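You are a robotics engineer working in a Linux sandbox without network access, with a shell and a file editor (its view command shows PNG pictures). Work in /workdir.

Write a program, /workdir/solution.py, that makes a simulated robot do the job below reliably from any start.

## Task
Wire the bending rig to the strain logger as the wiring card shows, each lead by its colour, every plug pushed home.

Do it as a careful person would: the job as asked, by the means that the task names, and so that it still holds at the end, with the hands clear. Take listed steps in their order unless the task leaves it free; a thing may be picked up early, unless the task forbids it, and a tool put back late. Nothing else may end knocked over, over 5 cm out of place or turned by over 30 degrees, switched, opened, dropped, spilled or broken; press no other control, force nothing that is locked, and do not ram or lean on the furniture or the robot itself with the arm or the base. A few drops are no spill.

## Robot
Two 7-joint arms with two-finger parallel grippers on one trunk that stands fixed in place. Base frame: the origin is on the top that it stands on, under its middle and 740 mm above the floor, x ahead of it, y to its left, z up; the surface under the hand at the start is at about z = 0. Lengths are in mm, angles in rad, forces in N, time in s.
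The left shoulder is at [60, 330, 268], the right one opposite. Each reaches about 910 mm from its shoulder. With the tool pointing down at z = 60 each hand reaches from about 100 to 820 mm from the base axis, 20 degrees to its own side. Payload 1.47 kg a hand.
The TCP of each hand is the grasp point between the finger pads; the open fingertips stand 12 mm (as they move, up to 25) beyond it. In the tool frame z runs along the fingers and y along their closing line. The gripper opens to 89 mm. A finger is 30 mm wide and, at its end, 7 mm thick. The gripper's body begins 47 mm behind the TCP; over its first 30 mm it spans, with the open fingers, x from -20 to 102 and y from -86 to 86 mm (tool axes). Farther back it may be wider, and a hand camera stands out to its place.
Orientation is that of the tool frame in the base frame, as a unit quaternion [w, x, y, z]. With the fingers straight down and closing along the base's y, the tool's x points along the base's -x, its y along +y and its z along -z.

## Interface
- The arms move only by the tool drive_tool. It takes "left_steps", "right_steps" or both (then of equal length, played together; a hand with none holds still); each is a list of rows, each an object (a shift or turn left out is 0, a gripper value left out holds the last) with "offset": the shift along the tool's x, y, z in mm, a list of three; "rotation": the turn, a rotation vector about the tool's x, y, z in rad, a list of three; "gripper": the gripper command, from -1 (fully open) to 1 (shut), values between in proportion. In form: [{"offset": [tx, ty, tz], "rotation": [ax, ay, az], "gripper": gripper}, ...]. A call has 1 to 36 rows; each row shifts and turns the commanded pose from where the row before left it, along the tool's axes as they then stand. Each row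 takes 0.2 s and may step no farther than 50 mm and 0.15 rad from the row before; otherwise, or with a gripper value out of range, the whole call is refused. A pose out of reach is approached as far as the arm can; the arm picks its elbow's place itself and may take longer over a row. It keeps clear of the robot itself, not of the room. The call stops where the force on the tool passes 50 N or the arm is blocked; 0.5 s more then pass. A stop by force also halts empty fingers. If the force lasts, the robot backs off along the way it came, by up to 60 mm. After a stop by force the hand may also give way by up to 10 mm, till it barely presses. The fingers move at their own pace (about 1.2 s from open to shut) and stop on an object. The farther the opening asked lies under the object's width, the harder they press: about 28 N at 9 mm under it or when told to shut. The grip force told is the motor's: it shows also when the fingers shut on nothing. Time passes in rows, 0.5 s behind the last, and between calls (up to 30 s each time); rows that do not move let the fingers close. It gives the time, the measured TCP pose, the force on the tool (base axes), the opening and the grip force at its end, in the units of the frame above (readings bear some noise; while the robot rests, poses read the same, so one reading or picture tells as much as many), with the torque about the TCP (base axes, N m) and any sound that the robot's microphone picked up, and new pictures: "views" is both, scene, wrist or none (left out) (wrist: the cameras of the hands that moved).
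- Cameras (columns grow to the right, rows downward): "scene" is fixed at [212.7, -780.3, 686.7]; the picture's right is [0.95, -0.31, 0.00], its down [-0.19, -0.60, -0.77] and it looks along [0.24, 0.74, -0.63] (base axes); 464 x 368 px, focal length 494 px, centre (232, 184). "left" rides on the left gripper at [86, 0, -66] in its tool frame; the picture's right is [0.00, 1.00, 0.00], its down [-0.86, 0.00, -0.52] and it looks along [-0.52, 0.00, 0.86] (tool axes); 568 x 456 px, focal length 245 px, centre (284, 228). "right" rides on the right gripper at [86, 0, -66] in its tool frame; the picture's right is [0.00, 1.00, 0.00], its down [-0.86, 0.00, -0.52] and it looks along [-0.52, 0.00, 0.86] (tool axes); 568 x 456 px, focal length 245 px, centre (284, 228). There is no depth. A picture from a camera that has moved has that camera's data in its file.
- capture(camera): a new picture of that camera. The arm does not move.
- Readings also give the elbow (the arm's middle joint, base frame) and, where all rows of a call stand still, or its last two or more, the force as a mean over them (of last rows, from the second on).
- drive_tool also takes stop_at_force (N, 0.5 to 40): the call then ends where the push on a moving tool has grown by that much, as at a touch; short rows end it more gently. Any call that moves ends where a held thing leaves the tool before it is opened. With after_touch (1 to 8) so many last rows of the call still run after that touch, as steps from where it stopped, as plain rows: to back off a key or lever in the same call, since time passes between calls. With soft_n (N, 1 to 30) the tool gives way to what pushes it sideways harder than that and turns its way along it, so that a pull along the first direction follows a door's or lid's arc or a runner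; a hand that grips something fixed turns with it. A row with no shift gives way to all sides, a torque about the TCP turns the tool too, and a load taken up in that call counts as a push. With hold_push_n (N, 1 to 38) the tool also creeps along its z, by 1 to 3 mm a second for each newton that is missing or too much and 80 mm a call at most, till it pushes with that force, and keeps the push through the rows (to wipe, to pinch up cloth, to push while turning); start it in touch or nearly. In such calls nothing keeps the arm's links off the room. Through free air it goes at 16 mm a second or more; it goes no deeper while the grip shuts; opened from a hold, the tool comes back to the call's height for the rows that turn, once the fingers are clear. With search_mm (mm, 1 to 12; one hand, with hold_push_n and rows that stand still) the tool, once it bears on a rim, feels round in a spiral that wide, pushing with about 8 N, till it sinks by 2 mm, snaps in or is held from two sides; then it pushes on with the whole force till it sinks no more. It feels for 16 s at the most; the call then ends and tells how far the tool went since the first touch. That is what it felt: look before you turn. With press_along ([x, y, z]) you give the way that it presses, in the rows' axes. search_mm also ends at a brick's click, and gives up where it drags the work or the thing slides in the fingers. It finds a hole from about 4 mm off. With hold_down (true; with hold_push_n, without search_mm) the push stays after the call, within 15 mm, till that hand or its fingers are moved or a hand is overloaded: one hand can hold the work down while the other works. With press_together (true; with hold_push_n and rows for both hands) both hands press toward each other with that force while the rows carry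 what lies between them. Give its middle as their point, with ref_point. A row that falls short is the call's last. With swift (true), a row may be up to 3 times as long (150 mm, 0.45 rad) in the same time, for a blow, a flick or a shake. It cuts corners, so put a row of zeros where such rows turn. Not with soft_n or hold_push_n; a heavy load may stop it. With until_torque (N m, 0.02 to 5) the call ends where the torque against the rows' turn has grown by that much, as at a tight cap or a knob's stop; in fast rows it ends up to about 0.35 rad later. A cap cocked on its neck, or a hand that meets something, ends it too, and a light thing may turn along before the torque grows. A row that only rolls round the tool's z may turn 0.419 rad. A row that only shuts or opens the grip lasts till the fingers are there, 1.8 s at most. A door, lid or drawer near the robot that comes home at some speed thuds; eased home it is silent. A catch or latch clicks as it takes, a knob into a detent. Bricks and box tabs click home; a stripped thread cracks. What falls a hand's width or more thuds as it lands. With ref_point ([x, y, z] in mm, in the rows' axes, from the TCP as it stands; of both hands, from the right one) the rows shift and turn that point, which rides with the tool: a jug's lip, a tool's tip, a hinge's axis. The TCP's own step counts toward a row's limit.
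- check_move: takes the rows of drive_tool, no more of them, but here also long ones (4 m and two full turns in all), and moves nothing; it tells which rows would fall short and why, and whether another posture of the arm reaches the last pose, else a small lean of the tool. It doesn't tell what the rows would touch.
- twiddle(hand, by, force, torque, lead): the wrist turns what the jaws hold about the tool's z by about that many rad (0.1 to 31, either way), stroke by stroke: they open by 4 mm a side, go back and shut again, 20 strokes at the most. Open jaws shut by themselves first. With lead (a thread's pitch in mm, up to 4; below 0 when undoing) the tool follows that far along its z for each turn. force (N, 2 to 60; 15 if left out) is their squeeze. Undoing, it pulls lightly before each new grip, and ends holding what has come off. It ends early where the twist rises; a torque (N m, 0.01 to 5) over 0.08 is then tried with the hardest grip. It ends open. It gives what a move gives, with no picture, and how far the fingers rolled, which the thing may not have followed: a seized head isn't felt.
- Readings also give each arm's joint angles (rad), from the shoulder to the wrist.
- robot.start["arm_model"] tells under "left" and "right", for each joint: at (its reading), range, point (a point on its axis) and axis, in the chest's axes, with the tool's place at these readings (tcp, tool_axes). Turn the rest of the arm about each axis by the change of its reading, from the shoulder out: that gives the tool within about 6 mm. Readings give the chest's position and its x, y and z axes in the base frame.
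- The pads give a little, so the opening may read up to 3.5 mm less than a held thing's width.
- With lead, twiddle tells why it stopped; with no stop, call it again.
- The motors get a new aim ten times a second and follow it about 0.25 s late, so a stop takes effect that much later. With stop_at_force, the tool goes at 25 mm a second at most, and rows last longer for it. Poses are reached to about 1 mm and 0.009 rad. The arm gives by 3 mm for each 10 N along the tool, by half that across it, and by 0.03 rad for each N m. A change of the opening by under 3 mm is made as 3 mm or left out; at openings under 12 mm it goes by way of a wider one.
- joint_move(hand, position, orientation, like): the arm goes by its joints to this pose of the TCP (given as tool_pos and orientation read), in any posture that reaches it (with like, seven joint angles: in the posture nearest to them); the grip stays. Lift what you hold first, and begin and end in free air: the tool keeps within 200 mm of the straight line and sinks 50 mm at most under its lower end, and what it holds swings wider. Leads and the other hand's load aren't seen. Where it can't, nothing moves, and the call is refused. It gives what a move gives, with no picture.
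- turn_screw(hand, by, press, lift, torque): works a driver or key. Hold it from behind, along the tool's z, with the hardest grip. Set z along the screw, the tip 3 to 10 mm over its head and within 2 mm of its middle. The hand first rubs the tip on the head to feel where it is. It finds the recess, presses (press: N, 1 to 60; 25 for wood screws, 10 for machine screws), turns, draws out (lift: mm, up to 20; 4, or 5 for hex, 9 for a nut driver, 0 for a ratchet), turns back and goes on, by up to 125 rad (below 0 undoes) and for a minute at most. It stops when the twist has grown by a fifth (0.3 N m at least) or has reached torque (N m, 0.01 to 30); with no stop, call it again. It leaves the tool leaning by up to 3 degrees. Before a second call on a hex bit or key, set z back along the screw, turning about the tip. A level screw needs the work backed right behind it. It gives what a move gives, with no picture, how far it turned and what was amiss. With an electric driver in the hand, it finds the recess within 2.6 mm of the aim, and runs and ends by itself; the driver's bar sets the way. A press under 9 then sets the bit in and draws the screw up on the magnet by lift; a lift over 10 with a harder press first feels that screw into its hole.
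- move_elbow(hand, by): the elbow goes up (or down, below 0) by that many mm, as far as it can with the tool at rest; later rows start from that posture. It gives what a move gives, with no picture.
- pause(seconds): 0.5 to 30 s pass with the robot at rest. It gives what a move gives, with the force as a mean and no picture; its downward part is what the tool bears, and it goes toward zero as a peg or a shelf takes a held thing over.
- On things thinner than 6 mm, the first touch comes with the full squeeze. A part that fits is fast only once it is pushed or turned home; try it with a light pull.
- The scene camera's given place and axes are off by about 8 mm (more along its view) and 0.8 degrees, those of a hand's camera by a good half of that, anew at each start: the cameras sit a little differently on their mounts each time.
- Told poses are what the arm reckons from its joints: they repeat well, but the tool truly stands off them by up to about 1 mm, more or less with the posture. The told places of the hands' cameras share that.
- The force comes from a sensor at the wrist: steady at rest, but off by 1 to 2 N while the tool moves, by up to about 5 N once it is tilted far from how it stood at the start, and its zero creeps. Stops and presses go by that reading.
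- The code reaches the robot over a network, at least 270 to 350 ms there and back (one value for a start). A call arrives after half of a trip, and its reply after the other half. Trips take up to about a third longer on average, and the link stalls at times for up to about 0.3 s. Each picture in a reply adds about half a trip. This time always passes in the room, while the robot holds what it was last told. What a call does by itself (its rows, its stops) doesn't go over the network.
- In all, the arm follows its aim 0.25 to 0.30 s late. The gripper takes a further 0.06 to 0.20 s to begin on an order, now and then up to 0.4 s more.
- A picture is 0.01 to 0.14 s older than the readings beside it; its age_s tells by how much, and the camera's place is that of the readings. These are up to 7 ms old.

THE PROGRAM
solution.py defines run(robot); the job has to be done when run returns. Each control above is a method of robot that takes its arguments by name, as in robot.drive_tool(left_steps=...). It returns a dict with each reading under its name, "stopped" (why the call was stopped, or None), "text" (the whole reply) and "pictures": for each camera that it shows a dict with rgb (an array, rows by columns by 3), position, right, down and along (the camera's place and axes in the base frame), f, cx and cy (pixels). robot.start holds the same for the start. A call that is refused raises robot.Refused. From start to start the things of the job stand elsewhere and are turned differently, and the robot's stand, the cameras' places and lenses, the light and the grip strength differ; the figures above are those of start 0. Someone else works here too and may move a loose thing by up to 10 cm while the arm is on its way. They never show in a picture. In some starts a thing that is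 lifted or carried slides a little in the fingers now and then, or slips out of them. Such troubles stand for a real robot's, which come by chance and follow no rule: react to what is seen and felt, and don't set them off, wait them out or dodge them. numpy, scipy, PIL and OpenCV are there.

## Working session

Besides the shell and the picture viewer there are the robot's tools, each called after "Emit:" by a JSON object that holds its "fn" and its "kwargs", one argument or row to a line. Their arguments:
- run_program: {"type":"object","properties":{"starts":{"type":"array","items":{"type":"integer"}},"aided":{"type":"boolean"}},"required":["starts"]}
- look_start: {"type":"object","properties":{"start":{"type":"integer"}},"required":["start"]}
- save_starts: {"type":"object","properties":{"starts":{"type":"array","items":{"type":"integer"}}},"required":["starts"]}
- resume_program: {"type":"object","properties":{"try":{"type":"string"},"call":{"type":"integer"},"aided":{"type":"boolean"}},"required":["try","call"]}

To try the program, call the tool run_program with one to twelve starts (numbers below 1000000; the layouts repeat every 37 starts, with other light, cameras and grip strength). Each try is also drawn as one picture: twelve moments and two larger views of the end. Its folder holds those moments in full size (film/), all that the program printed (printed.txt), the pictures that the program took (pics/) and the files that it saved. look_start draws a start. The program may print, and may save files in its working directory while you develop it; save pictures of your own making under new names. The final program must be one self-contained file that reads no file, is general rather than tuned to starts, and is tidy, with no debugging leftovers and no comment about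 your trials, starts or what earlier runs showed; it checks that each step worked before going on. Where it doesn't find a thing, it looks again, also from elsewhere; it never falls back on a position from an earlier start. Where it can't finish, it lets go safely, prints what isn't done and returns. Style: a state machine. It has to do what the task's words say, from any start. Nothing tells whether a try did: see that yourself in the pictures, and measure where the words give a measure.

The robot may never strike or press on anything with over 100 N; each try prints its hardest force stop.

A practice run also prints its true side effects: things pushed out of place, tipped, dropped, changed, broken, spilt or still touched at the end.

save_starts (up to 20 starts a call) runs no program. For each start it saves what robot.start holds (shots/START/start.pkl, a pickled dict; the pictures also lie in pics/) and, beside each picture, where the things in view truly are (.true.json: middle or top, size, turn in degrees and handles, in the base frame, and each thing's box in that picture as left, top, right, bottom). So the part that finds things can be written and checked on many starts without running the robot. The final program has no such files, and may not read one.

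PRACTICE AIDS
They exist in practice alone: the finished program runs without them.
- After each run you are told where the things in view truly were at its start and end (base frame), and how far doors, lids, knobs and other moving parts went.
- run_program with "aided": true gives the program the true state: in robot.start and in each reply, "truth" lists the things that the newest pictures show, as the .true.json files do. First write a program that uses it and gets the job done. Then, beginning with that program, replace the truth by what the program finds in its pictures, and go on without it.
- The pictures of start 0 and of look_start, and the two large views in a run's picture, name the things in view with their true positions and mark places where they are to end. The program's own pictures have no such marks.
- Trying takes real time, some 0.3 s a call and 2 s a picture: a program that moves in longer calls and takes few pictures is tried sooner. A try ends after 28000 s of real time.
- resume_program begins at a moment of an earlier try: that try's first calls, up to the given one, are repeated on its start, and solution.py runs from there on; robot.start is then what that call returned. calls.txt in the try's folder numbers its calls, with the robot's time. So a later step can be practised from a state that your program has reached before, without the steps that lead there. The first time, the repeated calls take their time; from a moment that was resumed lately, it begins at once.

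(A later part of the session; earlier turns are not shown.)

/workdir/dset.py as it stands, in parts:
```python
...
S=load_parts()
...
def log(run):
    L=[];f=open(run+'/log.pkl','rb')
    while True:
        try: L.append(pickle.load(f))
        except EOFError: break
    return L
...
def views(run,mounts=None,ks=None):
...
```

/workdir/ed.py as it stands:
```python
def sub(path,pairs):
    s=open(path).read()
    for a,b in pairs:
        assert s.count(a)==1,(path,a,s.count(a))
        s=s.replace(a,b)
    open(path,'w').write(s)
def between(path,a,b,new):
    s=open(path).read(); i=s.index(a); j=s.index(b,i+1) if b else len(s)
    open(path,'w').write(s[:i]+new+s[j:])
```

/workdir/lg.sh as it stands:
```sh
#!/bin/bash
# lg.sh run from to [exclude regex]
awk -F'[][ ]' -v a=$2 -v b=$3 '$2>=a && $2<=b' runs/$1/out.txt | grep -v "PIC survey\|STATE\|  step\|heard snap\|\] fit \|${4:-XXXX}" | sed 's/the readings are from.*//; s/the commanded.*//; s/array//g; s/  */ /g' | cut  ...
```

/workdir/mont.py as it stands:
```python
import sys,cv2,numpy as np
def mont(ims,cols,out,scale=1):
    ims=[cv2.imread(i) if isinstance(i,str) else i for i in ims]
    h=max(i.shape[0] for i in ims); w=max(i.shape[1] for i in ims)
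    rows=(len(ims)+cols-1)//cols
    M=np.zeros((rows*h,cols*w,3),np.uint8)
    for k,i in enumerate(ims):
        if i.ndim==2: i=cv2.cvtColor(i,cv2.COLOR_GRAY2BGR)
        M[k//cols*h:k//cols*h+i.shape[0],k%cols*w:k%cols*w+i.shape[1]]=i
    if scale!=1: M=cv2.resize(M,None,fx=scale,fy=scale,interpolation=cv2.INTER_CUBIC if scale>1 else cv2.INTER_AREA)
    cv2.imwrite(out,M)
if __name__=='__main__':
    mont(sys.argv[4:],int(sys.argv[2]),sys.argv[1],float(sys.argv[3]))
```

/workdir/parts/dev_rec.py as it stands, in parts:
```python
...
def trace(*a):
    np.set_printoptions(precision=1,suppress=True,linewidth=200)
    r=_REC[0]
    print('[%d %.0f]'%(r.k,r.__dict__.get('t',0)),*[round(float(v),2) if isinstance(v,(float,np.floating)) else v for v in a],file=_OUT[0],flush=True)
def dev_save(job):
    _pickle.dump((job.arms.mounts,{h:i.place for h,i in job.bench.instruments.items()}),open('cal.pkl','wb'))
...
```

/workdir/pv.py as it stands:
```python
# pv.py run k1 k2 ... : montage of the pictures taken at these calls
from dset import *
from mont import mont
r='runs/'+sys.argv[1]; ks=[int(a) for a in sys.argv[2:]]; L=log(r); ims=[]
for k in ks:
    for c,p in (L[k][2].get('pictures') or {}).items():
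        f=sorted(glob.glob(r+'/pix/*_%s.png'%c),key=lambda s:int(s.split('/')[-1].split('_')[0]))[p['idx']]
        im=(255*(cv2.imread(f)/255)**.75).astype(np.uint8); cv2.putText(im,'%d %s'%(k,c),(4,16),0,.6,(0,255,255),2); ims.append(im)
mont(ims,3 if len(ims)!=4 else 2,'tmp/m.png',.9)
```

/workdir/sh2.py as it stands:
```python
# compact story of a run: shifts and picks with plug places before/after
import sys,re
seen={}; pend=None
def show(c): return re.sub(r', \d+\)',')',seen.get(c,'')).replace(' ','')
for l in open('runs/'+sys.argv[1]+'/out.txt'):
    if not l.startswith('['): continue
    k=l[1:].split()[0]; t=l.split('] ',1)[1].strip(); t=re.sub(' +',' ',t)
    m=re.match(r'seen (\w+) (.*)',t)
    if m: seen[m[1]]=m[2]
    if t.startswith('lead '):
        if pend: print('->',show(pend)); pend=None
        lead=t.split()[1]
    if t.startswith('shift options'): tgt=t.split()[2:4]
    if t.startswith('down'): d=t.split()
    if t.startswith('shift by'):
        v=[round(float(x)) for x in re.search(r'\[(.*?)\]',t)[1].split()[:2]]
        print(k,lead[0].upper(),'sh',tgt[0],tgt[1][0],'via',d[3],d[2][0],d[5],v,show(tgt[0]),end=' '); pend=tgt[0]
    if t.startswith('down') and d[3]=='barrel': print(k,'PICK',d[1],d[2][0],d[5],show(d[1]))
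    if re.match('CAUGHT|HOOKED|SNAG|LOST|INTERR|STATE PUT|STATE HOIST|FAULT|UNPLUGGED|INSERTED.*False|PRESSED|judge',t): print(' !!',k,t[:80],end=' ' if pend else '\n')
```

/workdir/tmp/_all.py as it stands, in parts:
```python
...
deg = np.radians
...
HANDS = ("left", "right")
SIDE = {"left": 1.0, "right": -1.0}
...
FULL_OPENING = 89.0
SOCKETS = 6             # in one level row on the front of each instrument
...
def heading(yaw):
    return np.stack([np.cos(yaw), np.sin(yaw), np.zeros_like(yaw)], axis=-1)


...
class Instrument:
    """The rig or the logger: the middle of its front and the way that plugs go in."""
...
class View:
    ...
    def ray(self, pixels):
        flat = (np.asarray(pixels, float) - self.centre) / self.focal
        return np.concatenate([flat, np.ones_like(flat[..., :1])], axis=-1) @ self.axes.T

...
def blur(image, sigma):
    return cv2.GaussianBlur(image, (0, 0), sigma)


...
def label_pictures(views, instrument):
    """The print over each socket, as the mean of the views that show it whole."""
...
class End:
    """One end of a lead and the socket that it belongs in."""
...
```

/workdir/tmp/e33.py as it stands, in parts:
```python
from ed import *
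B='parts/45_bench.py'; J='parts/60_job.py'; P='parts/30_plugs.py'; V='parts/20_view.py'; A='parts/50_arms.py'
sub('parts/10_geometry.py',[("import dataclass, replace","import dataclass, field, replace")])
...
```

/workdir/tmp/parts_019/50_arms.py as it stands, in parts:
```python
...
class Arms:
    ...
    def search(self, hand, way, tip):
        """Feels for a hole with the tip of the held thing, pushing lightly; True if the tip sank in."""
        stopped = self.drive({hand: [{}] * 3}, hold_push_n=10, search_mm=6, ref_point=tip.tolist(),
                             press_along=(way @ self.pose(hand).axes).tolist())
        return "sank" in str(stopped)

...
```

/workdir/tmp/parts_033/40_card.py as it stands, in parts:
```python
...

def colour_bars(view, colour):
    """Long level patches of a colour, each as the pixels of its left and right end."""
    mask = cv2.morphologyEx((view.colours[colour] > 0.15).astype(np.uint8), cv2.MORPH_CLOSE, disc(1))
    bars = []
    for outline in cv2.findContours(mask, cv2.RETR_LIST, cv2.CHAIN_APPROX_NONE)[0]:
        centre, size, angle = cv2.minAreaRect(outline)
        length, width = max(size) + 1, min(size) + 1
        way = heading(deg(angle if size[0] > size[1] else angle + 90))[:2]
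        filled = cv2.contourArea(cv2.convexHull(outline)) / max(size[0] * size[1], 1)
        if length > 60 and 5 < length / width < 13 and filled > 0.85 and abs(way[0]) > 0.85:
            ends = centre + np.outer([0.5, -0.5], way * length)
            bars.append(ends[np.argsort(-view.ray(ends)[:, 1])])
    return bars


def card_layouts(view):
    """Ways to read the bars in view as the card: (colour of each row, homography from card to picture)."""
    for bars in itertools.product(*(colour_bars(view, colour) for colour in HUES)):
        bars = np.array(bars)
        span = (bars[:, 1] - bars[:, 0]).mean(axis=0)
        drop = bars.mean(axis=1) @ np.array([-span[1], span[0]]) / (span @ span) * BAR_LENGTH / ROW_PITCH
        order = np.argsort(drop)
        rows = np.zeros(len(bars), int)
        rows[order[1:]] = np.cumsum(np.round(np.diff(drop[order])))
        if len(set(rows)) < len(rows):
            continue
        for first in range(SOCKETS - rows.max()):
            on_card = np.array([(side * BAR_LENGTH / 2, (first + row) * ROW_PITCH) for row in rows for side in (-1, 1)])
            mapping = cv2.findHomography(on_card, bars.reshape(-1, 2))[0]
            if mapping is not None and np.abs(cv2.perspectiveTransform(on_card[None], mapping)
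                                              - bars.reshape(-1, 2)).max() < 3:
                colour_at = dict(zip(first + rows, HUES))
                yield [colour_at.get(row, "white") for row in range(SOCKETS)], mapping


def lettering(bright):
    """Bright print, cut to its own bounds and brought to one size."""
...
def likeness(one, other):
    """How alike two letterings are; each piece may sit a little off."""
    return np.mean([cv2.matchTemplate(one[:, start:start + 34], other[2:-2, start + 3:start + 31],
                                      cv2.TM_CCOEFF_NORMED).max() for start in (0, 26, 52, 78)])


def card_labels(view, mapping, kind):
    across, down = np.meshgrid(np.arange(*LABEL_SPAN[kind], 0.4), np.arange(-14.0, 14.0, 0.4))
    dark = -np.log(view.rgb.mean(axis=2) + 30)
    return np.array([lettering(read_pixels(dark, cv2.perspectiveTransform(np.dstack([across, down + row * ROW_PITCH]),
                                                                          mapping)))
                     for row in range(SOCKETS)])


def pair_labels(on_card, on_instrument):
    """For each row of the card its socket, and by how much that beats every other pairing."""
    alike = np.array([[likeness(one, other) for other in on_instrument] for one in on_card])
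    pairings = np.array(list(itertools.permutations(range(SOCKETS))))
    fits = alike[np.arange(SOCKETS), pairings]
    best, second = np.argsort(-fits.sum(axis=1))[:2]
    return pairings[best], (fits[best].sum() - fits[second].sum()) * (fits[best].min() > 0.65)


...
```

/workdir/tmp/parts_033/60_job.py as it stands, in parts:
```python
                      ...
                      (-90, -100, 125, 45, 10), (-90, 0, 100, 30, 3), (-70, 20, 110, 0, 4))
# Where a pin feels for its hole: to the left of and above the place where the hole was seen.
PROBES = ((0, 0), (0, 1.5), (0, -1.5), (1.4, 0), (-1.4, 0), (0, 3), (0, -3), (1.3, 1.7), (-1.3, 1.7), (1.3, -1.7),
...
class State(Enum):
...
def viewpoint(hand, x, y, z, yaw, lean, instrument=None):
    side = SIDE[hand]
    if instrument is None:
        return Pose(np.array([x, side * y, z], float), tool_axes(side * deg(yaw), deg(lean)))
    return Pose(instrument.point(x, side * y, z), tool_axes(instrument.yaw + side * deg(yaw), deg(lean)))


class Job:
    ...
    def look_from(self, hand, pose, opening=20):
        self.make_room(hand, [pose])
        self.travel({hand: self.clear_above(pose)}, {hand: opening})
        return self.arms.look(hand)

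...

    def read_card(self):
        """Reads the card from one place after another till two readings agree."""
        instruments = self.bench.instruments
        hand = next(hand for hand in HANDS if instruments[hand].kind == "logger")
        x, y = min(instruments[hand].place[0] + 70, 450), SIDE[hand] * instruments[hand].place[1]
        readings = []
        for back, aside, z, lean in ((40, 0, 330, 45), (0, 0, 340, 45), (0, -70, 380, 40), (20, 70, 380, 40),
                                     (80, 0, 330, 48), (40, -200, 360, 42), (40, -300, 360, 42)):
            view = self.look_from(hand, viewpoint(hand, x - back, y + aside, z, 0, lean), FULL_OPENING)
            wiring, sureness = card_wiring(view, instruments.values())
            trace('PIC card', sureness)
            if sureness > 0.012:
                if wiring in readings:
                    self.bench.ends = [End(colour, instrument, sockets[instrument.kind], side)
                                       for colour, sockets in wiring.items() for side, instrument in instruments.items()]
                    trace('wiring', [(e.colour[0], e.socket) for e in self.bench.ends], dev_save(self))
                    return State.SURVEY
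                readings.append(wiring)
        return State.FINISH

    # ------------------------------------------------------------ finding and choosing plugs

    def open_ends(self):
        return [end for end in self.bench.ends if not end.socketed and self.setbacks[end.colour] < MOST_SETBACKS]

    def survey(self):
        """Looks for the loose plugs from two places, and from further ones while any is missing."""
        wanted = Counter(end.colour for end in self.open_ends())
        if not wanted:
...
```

View /workdir/tmp/m.png

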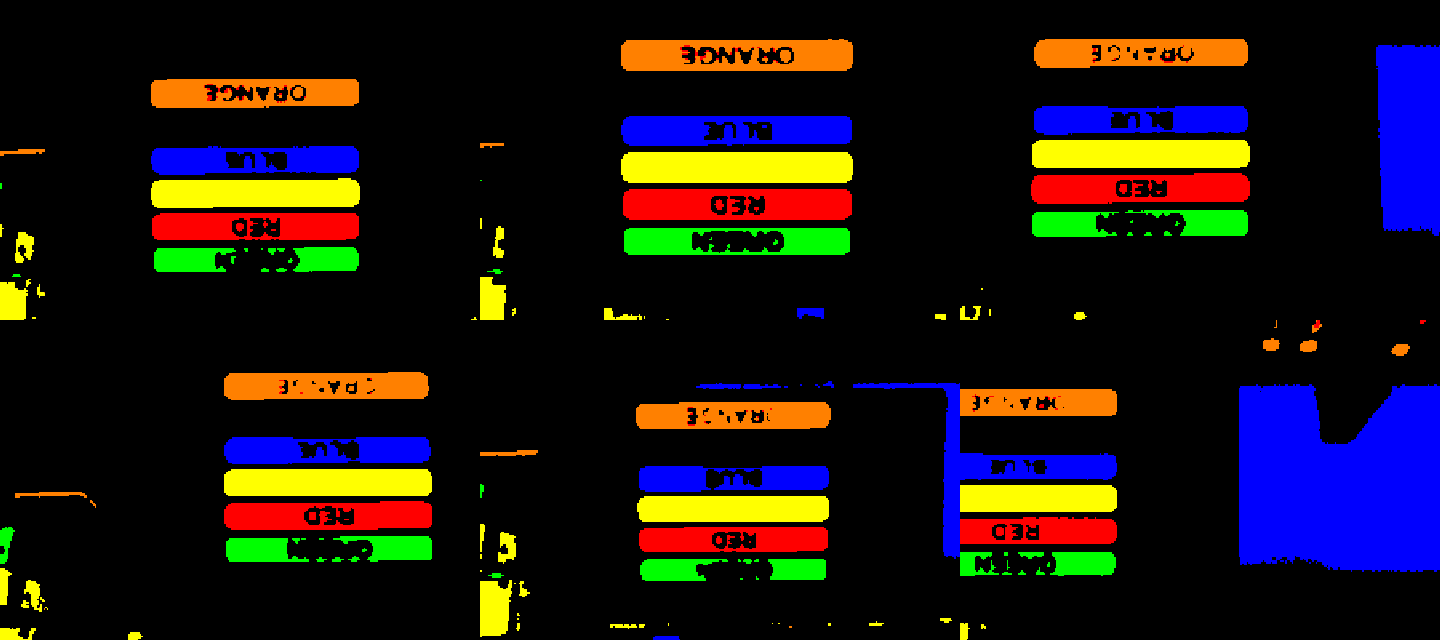

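```bash
cd /workdir && python3 - <<'EOF'
from ed import *
C='parts/40_card.py'; J='parts/60_job.py'
between(C,"def colour_bars","def card_layouts",'''def colour_bars(view, colour):
    """Long level patches of a colour, each as the pixels of its left and right end. Print may cut them in two."""
    mask, bars = (view.colours[colour] > 0.15).astype(np.uint8), []
    for cut in (3, 35, 75):
        joined = cv2.morphologyEx(mask, cv2.MORPH_CLOSE, np.ones((3, cut), np.uint8))
        for outline in cv2.findContours(joined, cv2.RETR_LIST, cv2.CHAIN_APPROX_NONE)[0]:
            centre, size, angle = cv2.minAreaRect(outline)
            length, width = max(size) + 1, min(size) + 1
            way = heading(deg(angle if size[0] > size[1] else angle + 90))[:2]
            filled = cv2.contourArea(cv2.convexHull(outline)) / max(size[0] * size[1], 1)
            if length > 60 and 5 < length / width < 13 and filled > 0.85 and abs(way[0]) > 0.85:
                ends = centre + np.outer([0.5, -0.5], way * length)
                ends = ends[np.argsort(-view.ray(ends)[:, 1])]
                if all(np.abs(ends - other).max() > 3 for other in bars):
                    bars.append(ends)
    return bars


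''')
between(C,"def pair_labels",None,'''def best_pairing(alike):
    """For each row of a table of likenesses its own column; their likenesses; the lead over the next best pairing."""
    pairings = np.array(list(itertools.permutations(range(SOCKETS))))
    fits = alike[np.arange(SOCKETS), pairings]
    best, second = np.argsort(-fits.sum(axis=1))[:2]
    return pairings[best], fits[best], fits[best].sum() - fits[second].sum()


def card_reading(view, instruments):
    """For each instrument, how like each socket's label is to the card's for each colour; None if no card shows."""
    labels = {each.kind: [lettering(picture) for picture in each.labels] for each in instruments}
    reading, best = None, 0.72
    for colours, mapping in card_layouts(view):
        alike = np.array([[[likeness(one, other) for other in labels[kind]] for one in card_labels(view, mapping, kind)]
                          for kind in labels])[:, [colours.index(colour) for colour in COLOURS]]
        weakest = np.sort([best_pairing(table)[1] for table in alike])[:, :2].mean()
        if weakest > best:
            reading, best = alike, weakest
    return reading
''')
between(J,"    def read_card(self):","    # ------------------------------------------------------------ finding and choosing",'''    def read_card(self):
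        """Reads the card from one place after another till the readings together leave no doubt."""
        instruments = self.bench.instruments
        hand = next(hand for hand in HANDS if instruments[hand].kind == "logger")
        x, y = min(instruments[hand].place[0] + 70, 450), SIDE[hand] * instruments[hand].place[1]
        readings, sureness = [], 0.0
        for back, aside, z, lean in CARD_POINTS:
            view = self.look_from(hand, viewpoint(hand, x - back, y + aside, z, 0, lean), FULL_OPENING)
            if (reading := card_reading(view, instruments.values())) is not None:
                readings.append(reading)
                sockets, _, leads = zip(*map(best_pairing, np.sum(readings, axis=0)))
                sureness = min(leads)
            trace('PIC card', len(readings), '%.3f' % sureness)
            if sureness > 0.07:
                break
        if sureness < 0.02:
            return State.FINISH
        self.bench.ends = [End(colour, instruments[side], int(pairing[number]), side)
                           for number, colour in enumerate(COLOURS) for side, pairing in zip(instruments, sockets)]
        trace('wiring', [(e.colour[0], e.socket) for e in self.bench.ends], dev_save(self))
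        return State.SURVEY

''')
sub(J,[("# Where a pin feels","""# For the card: how far back and aside from over the logger, z and lean.
CARD_POINTS = ((40, 0, 330, 45), (0, 0, 340, 45), (0, -70, 380, 40), (20, 70, 380, 40), (80, 0, 330, 48),
               (40, -200, 360, 42), (40, -300, 360, 42))
# Where a pin feels""")])
EOF
cat > t_card.py <<'EOF'
import os; os.environ['OMP_NUM_THREADS']=os.environ['OPENBLAS_NUM_THREADS']='1'
from dset import *
from multiprocessing import Pool
TRUE=dict(green=(0,1),red=(1,0),yellow=(2,3),blue=(3,2),white=(4,5),orange=(5,4)); T=np.array([TRUE[c] for c in S.COLOURS]).T
DEG=[(0,1,0,1),(.7,1,2,1),(1.0,.7,3,1),(.6,.45,3,1),(.6,1.6,2,1),(.6,1,2,1.12),(.6,1,2,.89)]
def one(r):
    cv2.setNumThreads(1); txt=open(r+'/out.txt').read(); g=np.random.default_rng(0)
    k1=int(re.search(r'\[(\d+) \d+\] STATE READ_CARD',txt)[1])
    cal=re.findall(r'cal (\w+) .*?\[(.*?)\] \[(.*?)\]',txt)
    mounts={h:np.array(m.split(),float)/[1,1,1,57,57,57] for h,m,p in cal}
    I=[S.Instrument(k,np.array(p.split(),float)/[1,1,57.3]) for k,(h,m,p) in zip(('rig','logger'),cal)]; out=[]
    for b,gain,n,cast in DEG:
        V=views(r,mounts,range(k1+20))
        for d in V:
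            v=d['view']; v.rgb=np.clip((S.blur(v.rgb,b) if b else v.rgb)*gain*[cast,1,1/cast]+g.normal(0,n+1e-9,v.rgb.shape),0,255).astype(np.float32)
        for h,i in zip(S.HANDS,I): i.labels=S.label_pictures([d['view'] for d in V if d['k']<=k1 and d['hand']==h and d['view'].opening<80],i)
        s=[]
        for d in [d for d in V if d['tag'].startswith('card')][:2]:
            a=S.card_reading(d['view'],I)
            if a is None: s.append('--%d%s'%(len(list(S.card_layouts(d['view']))),''.join(c[0] for c in S.HUES if not S.colour_bars(d['view'],c)))); continue
            p,f,m=zip(*map(S.best_pairing,a)); s.append('%s%02d/%d'%('' if (np.array(p)==T).all() else 'WRONG',1000*min(m),100*np.sort(f)[:,:2].mean()))
            if not b:
                H=list(S.card_layouts(d['view']))[0][1]; e=cv2.perspectiveTransform(np.array([[[-100.,80],[100,80]]]),H)[0]; pos=d['view'].pos+d['view'].ray(e.mean(0))*200*d['view'].focal/np.linalg.norm(e[0]-e[1])
        out.append(' '.join(s))
    return '%-16s %s %s | %s'%(r[5:],I[1].place[:2].round(),pos.round(),' | '.join(out))
if __name__=='__main__':
    for l in Pool(2).imap(one,sum((sorted(glob.glob('runs/'+a+'*')) for a in sys.argv[1:]),[])): print(l)
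EOF
time python3 t_card.py 032 033
```

```text
032_start38      [ 476. -116.] [660. -98. 187.] | 59/92 55/91 | 55/91 49/90 | 44/91 49/90 | 53/91 45/90 | 50/72 --1 | 54/91 49/90 | 55/91 50/90
032_start40      [405. -54.] [610. -50. 186.] | 44/93 49/92 | 49/92 47/92 | 49/92 55/92 | WRONG38/92 44/92 | 42/89 43/91 | 44/92 44/92 | 47/92 46/92
032_start44      [439. -94.] [660. -99. 186.] | 39/91 38/90 | 40/92 45/90 | 47/91 49/90 | 42/92 33/90 | 39/87 33/80 | 40/92 39/90 | 40/92 37/90
032_start45      [ 468. -208.] [ 655. -190.  186.] | 37/95 44/96 | 47/95 49/94 | 45/93 54/93 | 48/96 52/95 | --0 54/94 | --0 --0 | 45/95 55/95
032_start47      [ 462. -144.] [ 660. -149.  185.] | 59/93 51/93 | 56/92 54/91 | 50/91 60/91 | WRONG48/85 WRONG51/84 | 52/92 52/91 | 48/92 51/92 | 52/92 50/91
032_start49      [ 458. -210.] [ 651. -180.  186.] | 46/96 47/96 | 49/95 47/94 | 57/94 48/93 | 48/96 46/95 | 48/94 47/92 | 44/96 44/95 | 46/95 44/95
032_start50      [ 360. -207.] [ 549. -204.  186.] | 48/96 43/96 | 46/93 49/93 | 47/92 49/91 | 42/94 46/94 | --0 --0 | --0 --0 | 46/94 44/94
032_start52      [435. -53.] [662. -48. 185.] | 44/92 34/90 | 39/92 38/91 | 53/92 48/90 | 39/92 35/90 | 39/89 34/89 | 40/91 37/90 | 40/92 38/91
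032_start555006  [ 402. -246.] [ 610. -247.  186.] | 46/94 44/94 | 44/92 42/91 | 44/91 46/90 | 41/93 48/92 | 52/92 41/92 | 51/92 43/92 | 43/92 36/92
032_start74025   [ 441. -172.] [ 659. -149.  186.] | 46/96 48/96 | 48/95 51/94 | 54/94 56/93 | 48/96 WRONG45/95 | 46/95 51/94 | 49/96 45/95 | 44/96 55/95
033_start42      [ 452. -156.] [ 647. -231.  185.] | 36/91 37/89 | 44/91 47/90 | 65/88 52/88 | 40/90 41/89 | 39/86 18/83 | 46/90 43/90 | 42/91 41/90
033_start45      [ 468. -209.] [ 655. -191.  186.] | 54/96 44/96 | 42/95 49/94 | 62/93 52/93 | 42/95 45/95 | --0 44/93 | --0 --0 | 41/95 43/95
033_start51      [ 446. -177.] [ 649. -169.  186.] | 36/93 42/92 | 46/92 42/91 | 48/91 48/91 | 43/92 42/91 | 36/89 32/87 | 36/92 39/91 | 34/92 41/91
033_start53      [ 449. -156.] [649. -74. 185.] | 47/93 47/93 | 46/92 42/91 | 45/91 55/90 | 46/92 48/92 | 49/92 48/91 | --0 --0 | 49/92 51/92
033_start54      [ 447. -158.] [ 660. -148.  186.] | 38/92 27/90 | 43/91 35/90 | WRONG01/87 WRONG02/86 | 38/91 29/90 | 45/91 36/89 | 43/91 --0 | 43/91 34/90
033_start55      [ 465. -210.] [ 659. -198.  186.] | 39/89 36/88 | 38/90 45/88 | 12/81 WRONG01/80 | 45/90 40/89 | 37/85 10/79 | 40/90 43/88 | 44/90 36/88
033_start56      [ 450. -118.] [646. -58. 187.] | 39/92 33/91 | 42/92 40/90 | 27/90 38/89 | 48/91 WRONG38/91 | 44/91 41/89 | 42/92 37/91 | 48/92 38/91
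033_start57      [ 461. -167.] [ 659. -163.  186.] | 35/89 39/87 | 46/90 42/89 | 52/89 46/88 | 42/90 49/88 | WRONG14/80 WRONG02/78 | 41/90 46/88 | 41/90 48/88
033_start58      [ 458. -240.] [ 645. -255.  186.] | 39/88 34/86 | 43/88 46/86 | 44/83 48/82 | 37/88 41/87 | 40/83 40/83 | 37/89 42/87 | 40/88 39/86
033_start60      [ 409. -210.] [ 590. -216.  186.] | 43/88 43/88 | 51/89 44/88 | 47/85 49/84 | WRONG46/88 48/88 | 41/86 40/85 | 45/88 47/88 | 44/88 44/87
033_start61      [ 474. -166.] [ 661. -148.  185.] | 42/91 31/89 | 46/92 49/90 | 43/91 48/91 | 47/92 WRONG40/91 | 46/88 WRONG05/86 | 40/92 43/90 | 46/92 43/91
033_start87      [ 360. -206.] [ 550. -204.  186.] | 41/96 41/97 | 43/93 41/93 | 49/92 46/91 | 44/94 WRONG41/94 | 46/94 42/94 | 42/94 45/94 | 41/94 45/94
real	1m52.466s
user	3m32.904s
sys	0m5.506s
```

```bash
cd /workdir && python3 - <<'EOF'
from ed import *
C='parts/40_card.py'
sub(C,[("""            filled = cv2.contourArea(cv2.convexHull(outline)) / max(size[0] * size[1], 1)
            if length > 60 and 5 < length / width < 13 and filled > 0.85 and abs(way[0]) > 0.85:
                ends = centre + np.outer([0.5, -0.5], way * length)
                ends = ends[np.argsort(-view.ray(ends)[:, 1])]
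                if all(np.abs(ends - other).max() > 3 for other in bars):
                    bars.append(ends)
""","""            if length > 60 and 5 < length / width < 13 and abs(way[0]) > 0.85:
                inside = mask[cv2.fillConvexPoly(0 * mask, cv2.convexHull(outline), 1) > 0]
                ends = centre + np.outer([0.5, -0.5], way * length)
                ends = ends[np.argsort(-view.ray(ends)[:, 1])]
                if (inside.size > 0.8 * length * width and inside.mean() > 0.5
                        and all(np.abs(ends - other).max() > 3 for other in bars)):
                    bars.append(ends)
""")])
from dset import *
from mont import mont
ims=[]
for r,gain,cast in (('032_start45',1.6,1),('032_start45',1,1.12),('033_start53',1,1.12)):
    v=[d for d in views('runs/'+r,ks=range(70)) if d['tag'].startswith('card')][0]['view']
    t=v.rgb[150:300,200:400].reshape(-1,3); print(np.percentile(t,80,0))
    v.rgb=np.clip(S.blur(v.rgb,.6)*gain*[cast,1,1/cast],0,255).astype(np.float32)
    im=np.zeros(v.rgb.shape,np.uint8)
    for c,b in zip(S.HUES,[(0,0,255),(0,128,255),(0,255,255),(0,255,0),(255,0,0)]): im[v.colours[c]>.15]=b
    ims.append(np.vstack([v.rgb[60:330,60:500,::-1].astype(np.uint8),im[60:330,60:500]]))
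mont(ims,3,'tmp/m.png',1)
T=[]
for f in glob.glob('shots/*/pics/*_left.png')+glob.glob('shots/*/pics/*_right.png')+glob.glob('runs/*/pix/000_[lr]*.png'):
    im=cv2.imread(f)[:150,:,::-1].reshape(-1,3).astype(float)+3; m=np.median(im/im.mean(1,keepdims=True),0); T.append([*m,np.ptp(m),np.median(im)/100])
np.set_printoptions(precision=2); print(len(T),np.percentile(T,[0,5,50,95,100],0))
EOF
```

```text
[197. 179. 161.]
[197. 179. 161.]
[179. 160. 145.]
98 [[0.96 0.99 0.88 0.   0.86]
 [0.98 0.99 0.9  0.02 0.96]
 [1.03 1.01 0.96 0.07 1.16]
 [1.09 1.02 1.02 0.19 1.46]
 [1.13 1.02 1.05 0.25 1.9 ]]
```

View /workdir/tmp/m.png

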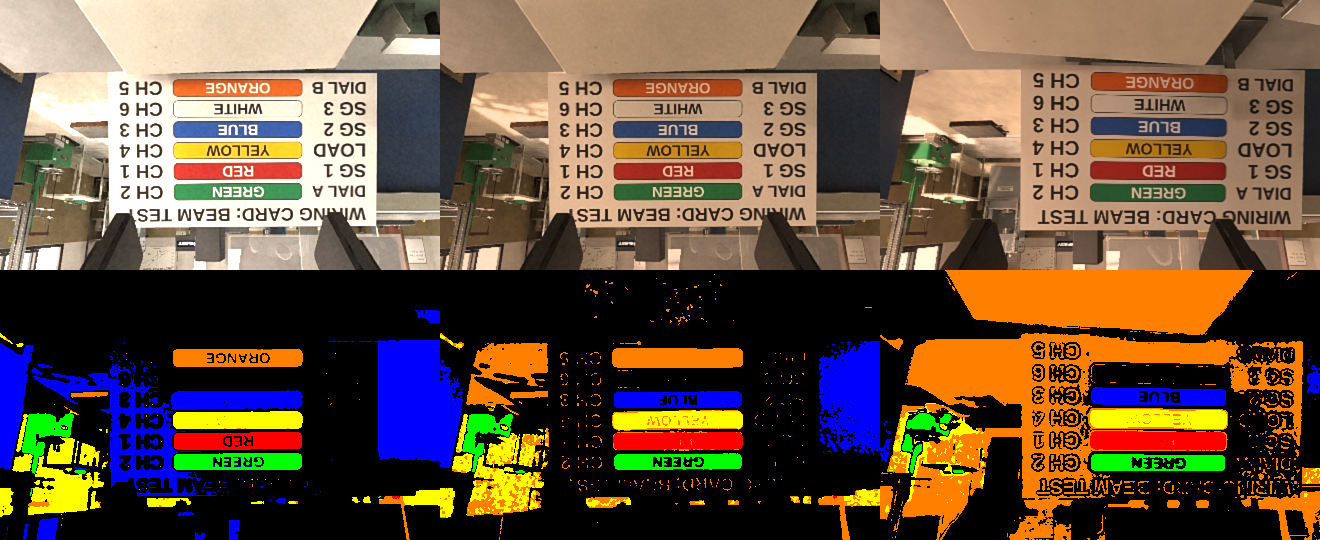

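```bash
cd /workdir && python3 - <<'EOF'
from ed import *
C='parts/40_card.py'
sub(C,[("""    mask, bars = (view.colours[colour] > 0.15).astype(np.uint8), []
    for cut in (3, 35, 75):
        joined = cv2.morphologyEx(mask, cv2.MORPH_CLOSE, np.ones((3, cut), np.uint8))
""","""    bars = []
    for strength, cut in itertools.product((0.16, 0.26), (5, 75)):
        mask = cv2.medianBlur((view.colours[colour] > strength).astype(np.uint8), 3)
        joined = cv2.morphologyEx(mask, cv2.MORPH_CLOSE, np.ones((1, cut), np.uint8))
""")])
EOF
python3 t_card.py 032 033 | cut -c5-16,48-
```

```text
start38      | 59/92 55/91 | 53/91 47/90 | 41/91 44/90 | 55/91 48/90 | --0o --0o | 49/90 50/90 | 54/91 50/90
start40      39/91 44/93 | 40/92 44/92 | 46/92 52/91 | 44/92 42/92 | 40/90 43/91 | 44/92 41/92 | 48/92 47/92
start44      42/92 38/90 | 44/92 40/90 | 46/91 48/90 | 40/92 42/90 | 37/87 38/81 | 42/92 36/90 | 42/92 35/90
start45     6.] | 48/96 39/96 | 50/95 52/94 | 46/94 52/93 | 53/95 53/95 | 52/95 54/93 | 50/95 51/95 | 51/95 53/95
start47     5.] | 54/93 50/93 | 44/92 47/91 | 54/91 59/91 | 42/85 48/84 | 50/92 48/91 | 54/92 45/91 | 51/92 50/91
start49     6.] | 53/96 48/96 | 49/95 44/94 | 54/94 54/93 | 43/96 45/95 | 48/94 46/92 | 47/95 42/95 | 48/95 49/95
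start50     6.] | 48/96 53/96 | 44/93 43/92 | 50/92 47/91 | 42/94 46/94 | 50/93 49/93 | 44/94 45/93 | 46/94 43/93
start52      39/91 35/90 | 41/92 37/90 | 50/92 41/90 | 42/92 39/91 | 36/89 35/89 | 39/92 35/90 | 38/92 38/90
start555006 6.] | 44/95 44/94 | 45/92 46/91 | 43/91 49/90 | 48/92 45/92 | 44/92 38/91 | 49/92 43/92 | 42/92 36/92
start74025  6.] | 49/97 48/96 | 50/95 54/95 | 54/93 54/93 | 48/96 49/95 | 46/95 53/94 | 48/95 48/95 | 46/95 50/95
start42     5.] | 36/91 35/89 | 47/91 48/90 | 60/88 46/88 | 44/90 42/89 | 47/86 13/83 | --0g 40/90 | 48/91 39/90
start45     6.] | 52/96 47/96 | 42/95 44/94 | 58/94 56/93 | 46/95 47/95 | 46/94 43/93 | 45/95 44/94 | 41/95 43/94
start51     6.] | 38/93 44/93 | 39/93 41/91 | 53/91 50/90 | 43/92 38/92 | 32/88 32/87 | 41/92 41/91 | 35/92 38/91
start53      | 47/93 48/93 | 36/91 41/91 | 47/91 55/91 | 48/92 46/92 | 47/92 48/91 | 46/92 53/92 | 47/92 53/92
start54     6.] | 34/92 31/90 | 44/92 33/90 | WRONG00/86 WRONG01/86 | 41/91 35/90 | 40/91 26/89 | 42/91 37/90 | 44/92 32/90
start55     6.] | 32/89 32/88 | 40/90 41/88 | 40/81 WRONG10/80 | 42/90 41/89 | 39/84 07/79 | 41/90 39/88 | 42/90 37/88
start56      | 44/92 33/91 | 43/92 35/90 | 39/89 49/89 | 47/91 38/91 | 43/91 40/89 | 43/92 37/90 | 47/92 43/91
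start57     6.] | 44/89 41/87 | 44/90 48/88 | 52/89 46/88 | 41/90 47/88 | 00/80 02/78 | 44/89 51/88 | 45/90 51/88
start58     6.] | 34/89 34/86 | 42/88 45/87 | 41/83 45/82 | 43/88 40/86 | 40/83 40/83 | 39/89 38/86 | 38/88 39/86
start60     6.] | 43/88 40/89 | 48/89 41/88 | 51/86 48/84 | 45/88 49/88 | 47/86 43/85 | 45/89 41/88 | 45/88 44/88
start61     5.] | 42/91 36/89 | 46/92 46/90 | 47/91 51/90 | 45/92 46/91 | 45/89 WRONG06/86 | 45/92 41/90 | 43/92 48/90
start87     6.] | 45/96 48/96 | 43/94 35/93 | 46/92 44/91 | 42/94 36/94 | 41/94 38/94 | 36/94 36/94 | 39/94 45/94
```

```bash
cd /workdir; python3 sh2.py 033_start42 | cut -c1-150; grep -n -B12 -A12 "passed its limit" runs/033_start42/out.txt | cut -c1-190
```

```text
65 PICK orange l 0.0 [(356,345,82),(265,-173,-99)]
71 PICK orange r 0.0 [(356,345,82),(265,-173,-99)]
132 W sh white r via ends r 1.36 [-40, -18] [(354,171,94),(413,-353,-86)] -> [(353,155,95),(373,-372,-85)]
155 W sh yellow l via ends l 1.0 [-84, 0] [(400,133,72),(260,-373,-103)] -> [(320,138,93),(260,-373,-103)]
184 W sh green r via ends r 1.01 [36, -40] [(317,229,62),(337,-278,-91)] -> [(312,201,89),(373,-319,-86)]
220 PICK yellow l 0.24 [(316,137,96),(260,-372,-103)]
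226 PICK yellow r 0.0 [(316,137,96),(260,-372,-103)]
 !! 232 INTERRUPTED stopped in row 1 (left hand): the held thing left the tool; the comm
 !! 232 STATE PUT_DOWN
270 Y sh yellow l via ends l 1.52 [5, -44] [(293,133,115)] -> [(290,82,143)]
291 Y sh white l via cord l 2.15 [-147, -31] [(321,143,104),(349,-378,-94)] -> [(192,116,82),(333,-372,-89)]
309 Y sh yellow l via cord l 2.75 [-92, 20] [(200,80,92)] -> [(239,-4,137)]
327 Y sh yellow l via cord l 2.84 [32, 55] [(239,-4,137)] -> [(238,55,110)]
343 PICK yellow l 1.86 [(238,55,110)]
389 B sh blue r via cord r 2.69 [-140, 156] [(243,246,72),(347,-191,-91)] -> [(274,239,35),(270,2,-8)]
419 B sh blue r via cord r 2.15 [-44, 0] [(274,239,35),(270,2,-8)] -> [(274,236,37),(227,3,0)]
443 PICK blue r 0.0 [(274,236,37),(227,3,0)]
478 PICK blue l 0.0 [(275,240,55)]
 !! 500 INSERTED blue left False [-6.4 -0.7 -2.5]
 !! 513 PRESSED blue left True 13.6
535 G sh green l via cord l 2.21 [22, 209] [(344,227,41),(375,-221,-59)] -> [(379,422,22),(344,-56,-71)]
565 G sh green r via ends r 1.78 [-114, -126] [(379,422,22),(344,-56,-71)] -> [(349,315,60),(227,-188,-83)]
593 G sh white l via ends l 1.1 [22, 209] [(352,239,155),(350,-199,-66)] -> [(372,447,140),(352,-39,-80)]
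617 G sh white r via ends r 1.47 [-192, -85] [(372,447,140),(352,-39,-80)] -> [(371,288,114),(154,-136,-111)]
641 G sh green l via ends l 1.0 [-19, 14] [(349,316,61),(228,-188,-83)] -> [(331,332,61),(227,-183,-95)]
663 G sh white l via ends l 1.0 [-7, 23] [(373,287,115),(153,-137,-115)] -> [(363,306,118),(161,-127,-125)]
680 PICK green l 1.1 [(331,332,60),(228,-183,-95)]
686 PICK green r 0.0 [(331,332,60),(228,-183,-95)]
741 R sh red r via ends r 1.72 [74, 0] [(209,204,79),(183,-320,-94)] -> [(208,198,83),(257,-321,-90)]
758 PICK red l 0.0 [(208,198,83),(257,-321,-90)]
764 PICK red r 0.0 [(208,198,83),(257,-321,-90)]
 !! 807 INSERTED red right False [-6.5 2.2 -2. ]
 !! 829 PRESSED red right True 27.51
847 PICK white l 0.0 [(362,304,122),(160,-120,-126)]
853 PICK white r 0.0 [(362,304,122),(160,-120,-126)]
 !! 898 INSERTED white right False [-4. -2.6 -4.8]
 !! 918 PRESSED white right True 19.0
286-[351 715] PIC held yellow left track True [0.1 0.3 0. ] hold [-6.6 -0.  22.5] seen [-6.5 -0.1 22.3] 2.12 0.54 gap 13.4 
287-[351 715] fit yellow False 5.91
288-[354 722] feel (0, 0) 9.11 [ 0.6 -0.4 -1.5]
289-[355 724]   step -0.5 [-2.7 -1.  -2.6]
290-[356 726]   step 0.4 [-8.  -0.3 -0.4]
291-[357 727]   step 3.2 [-6.1 -1.4 -3. ]
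292-[359 730]   step 0.4 [-8.2 -1.5 -1. ]
293-[360 732]   step 0.7 [-10.3  -0.6  -1. ]
294-[361 733]   step 1.5 [-14.4  -0.4   1.1]
295-[362 734]   step 2.0 [-17.   -1.3   0.8]
296-[363 736]   step 3.0 [-20.1  -0.1   0.9]
297-[364 738] heard snap
298:[364 738] STOP stopped in row 3 (left hand): the force on the tool passed its limit at 50 N (the readings are from after the stop); the commanded
299-[364 738]   step 6.4 [-3.   0.9 -1.6]
300-[365 739] INSERTED yellow left True [ 2.8 -1.1 -1.6]
301-[367 743] STATE CARRY
302-[367 743] STATE SURVEY
303-[369 746] PIC survey
304-[370 746] PIC survey
305-[372 753] PIC survey
306-[373 753] PIC survey
307-[375 758] PIC survey
308-[376 758] PIC survey
309-[378 764] PIC survey
310-[379 764] PIC survey
```

```bash
cd /workdir && W=200 ./lg.sh 033_start42 214 262 'seen|step|survey|tilt'; grep -n "left the tool" runs/0[23]*/out.txt | grep STOP | cut -c1-120; grep -n "^232\|^231" runs/033_start42/calls.txt | cut -c1-300;  python3 - <<'EOF'
from dset import *
L=log('runs/033_start42')
for k in range(228,238): n,kw,r=L[k]; print(k,n,[ (x,len(v)) for x,v in kw.items() if 'steps' in x],r.get('left_finger_gap'),r.get('right_finger_gap'),r.get('left_tool_pos'),r.get('left_ft_force'),r.get('stopped'))
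EOF
python3 pv.py 033_start42 218 224
```

```text
[214 385] seen green [(312, 200, 88, 72), (373, -319, -86, 78)]
[214 385] seen red [(219, 214, 86, 84), (183, -311, -94, 84)]
[214 385] seen yellow [(316, 137, 96, 78), (260, -372, -103, 84)]
[214 385] seen blue [(294, 237, 74, 81), (298, -285, -89, 80)]
[214 385] seen white [None, (349, -369, -91, 81)]
[214 385] lead yellow ybgrw
[216 385] choose yellow left ('left', 26, 0.86) 132.04
[216 385] choose yellow right ('right', 26, 0.0) 199.64
[218 393] PIC close yellow left [(([-2.1, 13.1]), 0, 79)]
[220 400] down yellow left barrel cost 0.24 touched True off [0.1 0. 2.1] [0.2 0.2 1.7]
[222 403] gap 14.1 [3. 0.3 0.6] 28.7
[224 405] PIC close yellow right [(([-0.2, -0.7]), -1, 84)]
[226 412] down yellow right barrel cost 0.0 touched True off [ 0.1 0.7 -0.4] [-0.7 -1.3 0.3]
[228 415] gap 14.1 [-0.3 -0.1 -0.6] 27.0
[232 418] STOP stopped in row 1 (left hand): the held thing left the tool; 
[232 418] INTERRUPTED stopped in row 1 (left hand): the held thing left the tool; 
[237 431] tilt yellow right 0.0 [ 0. 5. 10.]
[239 443] PIC held yellow right track True [ 0.1 -0.2 0. ] hold [-7.6 0. 20.6] seen [-7.7 -0.3 20.5] 2.92 0.58 gap 14.1 
[242 451] feel (0, 0) 9.0 [-0.4 -0.2 -1.2]
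[253 467] INSERTED yellow right True [-2.5 0.8 -6.2]
[261 482] seen green [(295, 189, 107, 70), (372, -328, -86, 78)]
[261 482] seen red [(220, 214, 86, 80), (183, -311, -94, 84)]
[261 482] seen yellow [(293, 133, 115, 84)]
[261 482] seen blue [(277, 239, 78, 80), (294, -284, -93, 77)]
[261 482] seen white [(318, 144, 99, 70), (346, -379, -96, 82)]
[261 482] lead yellow ybgrw
[261 482] choose yellow left None 155.75
runs/020_start13/out.txt:518:[646 1320] STOP stopped in row 2 (left hand): the held thing left the tool; the commanded p
runs/026_start5/out.txt:497:[630 1268] STOP stopped in row 2 (right hand): the held thing left the tool; the commanded p
runs/027_start13/out.txt:454:[566 1122] STOP stopped in row 1 (right hand): the held thing left the tool; the commanded 
runs/032_start40/out.txt:306:[384 822] STOP stopped in row 2 (right hand): the held thing left the tool; the commanded p
runs/033_start42/out.txt:171:[232 418] STOP stopped in row 1 (left hand): the held thing left the tool; the commanded po
231:231 416.9 s check_move
232:232 418.3 s drive_tool
228 drive_tool [('right_steps', 2)] 14.1 14.1 [314.1, 142.3, 35.6] [3.1, 0.3, -0.3] None
229 drive_tool [('right_steps', 2)] 13.4 14.1 [314.0, 142.2, 35.6] [0.3, 0.3, 0.2] None
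230 check_move [('left_steps', 1)] None None None None None
231 check_move [('right_steps', 1)] None None None None None
232 drive_tool [('left_steps', 4), ('right_steps', 4)] 13.4 14.1 [314.6, 131.1, 35.3] [0.6, 0.6, 0.0] stopped in row 1 (left hand): the held thing left the tool; the commanded pose is now the measured one
233 drive_tool [('left_steps', 5)] 14.1 14.1 [315.9, 130.8, 31.5] [0.3, 0.0, 0.1] stopped in row 5 (left hand): the force on the tool changed by as much as was asked; the commanded pose now lies on the row's line, as far along as the tool got
234 drive_tool [('left_steps', 2)] 22.4 14.1 [314.8, 131.2, 31.6] [0.2, 0.2, 0.2] None
235 drive_tool [('left_steps', 3)] 22.4 14.1 [314.6, 131.5, 76.8] [0.0, 0.1, -0.3] None
236 drive_tool [('left_steps', 32)] 22.4 14.1 [315.0, 129.5, 229.0] [0.5, 0.1, -0.3] None
237 check_move [('right_steps', 6)] None None None None None
```

View /workdir/runs/033_start42/film.png

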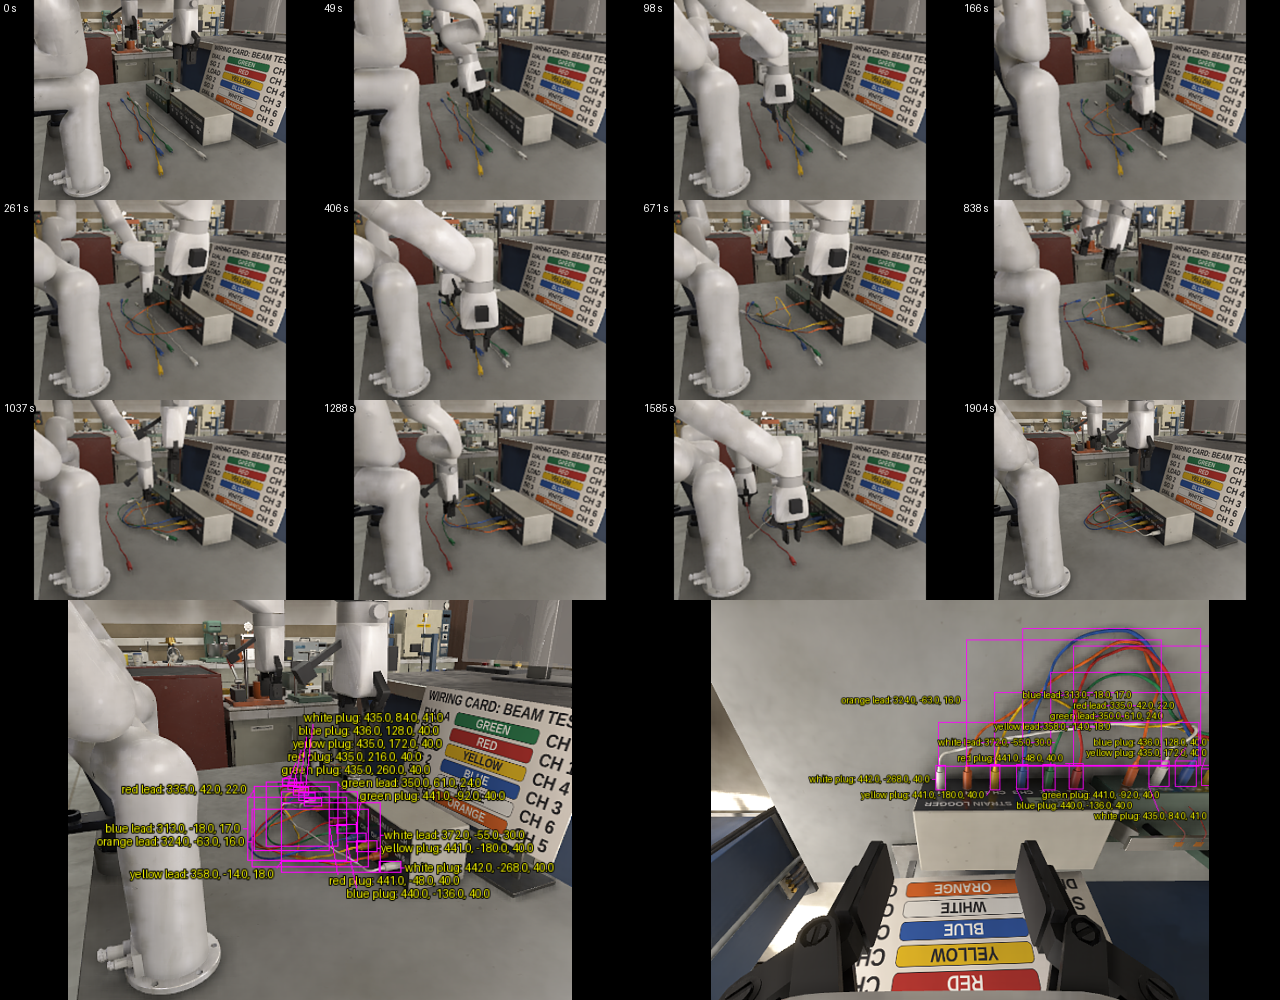

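```bash
cd /workdir && grep -c SNAG runs/0[23]*/out.txt | grep -v ":0"; python3 sh2.py 033_start45 | cut -c1-150; python3 sh2.py 033_start58 | cut -c1-150; grep -h "seat " runs/033*/out.txt | awk '{print $5, $6}' | sort | uniq -c | sort -k3 -n | tr '\n' ';'; grep -c UNWOUND runs/033*/out.txt | grep -v ":0"
```

```text
runs/020_start13/out.txt:2
runs/032_start38/out.txt:1
runs/032_start40/out.txt:1
runs/032_start45/out.txt:1
runs/032_start49/out.txt:1
runs/032_start52/out.txt:1
78 W sh white r via cord r 2.44 [-82, 18] [(376,-49,-60),(429,-245,-62)] -> [(44,-249,57),(373,-211,-37)]
129 W sh yellow l via ends l 1.0 [-31, 14] [(431,82,92),(357,-434,-90)] -> [(401,96,90),(359,-428,-98)]
158 Y sh green l via ends l 1.03 [-19, 14] [(339,93,81),(226,-419,-102)] -> [(326,106,81),(228,-410,-102)]
199 PICK yellow l 0.0 [(401,96,90),(358,-427,-98)]
205 PICK yellow r 0.0 [(401,96,90),(358,-427,-98)]
263 G sh green l via ends r 1.0 [27, 47] [(327,107,80),(229,-409,-103)] -> [(334,149,80),(257,-365,-107)]
288 PICK green l 0.0 [(334,149,80),(257,-365,-107)]
294 PICK green r 0.24 [(334,149,80),(257,-365,-107)]
 !! 337 STATE PUT_DOWN
379 G sh green l via ends l 1.0 [7, 23] [(372,229,65)] -> [(380,253,69)]
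418 PICK green l 1.7 [(380,253,70)]
 !! 439 INSERTED green left False [-3.8 -0.5 -3.8]
 !! 452 PRESSED green left True 14.72
479 B sh blue r via ends r 1.01 [24, 0] [(310,209,100),(311,-313,-104)] -> [(309,209,102),(333,-316,-99)]
541 PICK blue r 0.52 [(309,209,103),(333,-316,-99)]
547 PICK blue l 0.0 [(309,209,103),(333,-316,-99)]
616 R sh red l via ends r 1.0 [84, -61] [(296,311,81),(207,-206,-100)] -> [(286,253,85),(291,-269,-100)]
641 PICK red l 0.0 [(286,253,85),(291,-269,-100)]
647 PICK red r 0.21 [(286,253,85),(291,-269,-100)]
734 PICK white r 0.0 [(357,-85,116),(364,-244,-77)]
 !! 739 STATE HOIST
773 PICK white l 0.0 [(192,-14,157),(294,-420,-32)]
779 PICK white r 0.0 [(192,-14,157),(294,-420,-32)]
 !! 819 INSERTED white right False [-2.3 -2. -6.9]
 !! 836 PRESSED white right True 15.37
856 PICK orange r 0.0 [None,(251,-222,-91)]
 !! 861 STATE HOIST
881 PICK orange l 0.0 [(188,-13,166),(289,-415,-64)]
887 PICK orange r 0.0 [(188,-13,166),(289,-415,-64)]
70 Y sh yellow l via ends l 1.0 [-56, 62] [(401,162,89),(399,-363,-91)] -> [(343,227,92),(397,-296,-87)]
92 Y sh yellow r via ends r 1.1 [-94, 0] [(343,227,92),(397,-296,-87)] -> [(346,223,98),(307,-297,-93)]
109 PICK yellow r 0.05 [(346,223,98),(307,-297,-93)]
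115 PICK yellow l 0.0 [(346,223,98),(307,-297,-93)]
170 W sh white l via ends l 1.0 [-27, 47] [(370,166,102),(365,-356,-90)] -> [(343,213,102),(368,-314,-91)]
187 PICK white l 0.0 [(343,213,102),(368,-314,-91)]
193 PICK white r 0.0 [(343,213,102),(368,-314,-91)]
 !! 218 INSERTED white left False [-8.5 -2.3 -1.4]
 !! 222 STATE PUT_DOWN
 !! 243 PRESSED white left True 29.95
260 W sh white r via ends r 1.36 [-2, 24] [(298,-331,-53)] -> [(298,-311,-42)]
276 PICK white r 0.0 [(298,-311,-42)]
308 PICK orange r 0.0 [(247,61,89),(231,-465,-91)]
314 PICK orange l 0.0 [(247,61,89),(231,-465,-91)]
 !! 357 INSERTED orange left False [-7.9 -2.8 -1.5]
 !! 373 PRESSED orange left True 23.96
389 PICK green r 0.0 [(332,147,86),(330,-376,-84)]
395 PICK green l 0.0 [(332,147,86),(330,-376,-84)]
 !! 415 INSERTED green right False [-0.2 2.6 -7.6]
 !! 434 INSERTED green left False [-6.4 0.7 -1.6]
 !! 447 PRESSED green left True 16.1
 !! 463 PRESSED green right True 9.37
477 PICK blue l 0.19 [(210,40,113),(282,-476,-81)]
483 PICK blue r 0.1 [(210,40,113),(282,-476,-81)]
 !! 521 INSERTED blue right False [-4. 0.3 -4.1]
 !! 538 PRESSED blue right True 13.36
564 R sh red r via ends r 1.72 [60, -44] [(166,199,94),(196,-322,-69)] -> [(169,150,93),(256,-367,-71)]
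581 PICK red r 0.0 [(169,150,93),(256,-367,-71)]
587 PICK red l 0.0 [(169,150,93),(256,-367,-71)]
 !! 612 INSERTED red right False [-2.7 6.9 -6.8]
 !! 649 PRESSED red right True 15.13
      1 True -1.0;      5 True -0.75;     31 True -0.5;     47 True -0.25;      5 True -0.0;     11 True 0.0;     19 True 0.25;      8 True 0.5;      3 True 0.75;      2 True 1.0;runs/033_start45/out.txt:1
runs/033_start55/out.txt:1
runs/033_start58/out.txt:2
```

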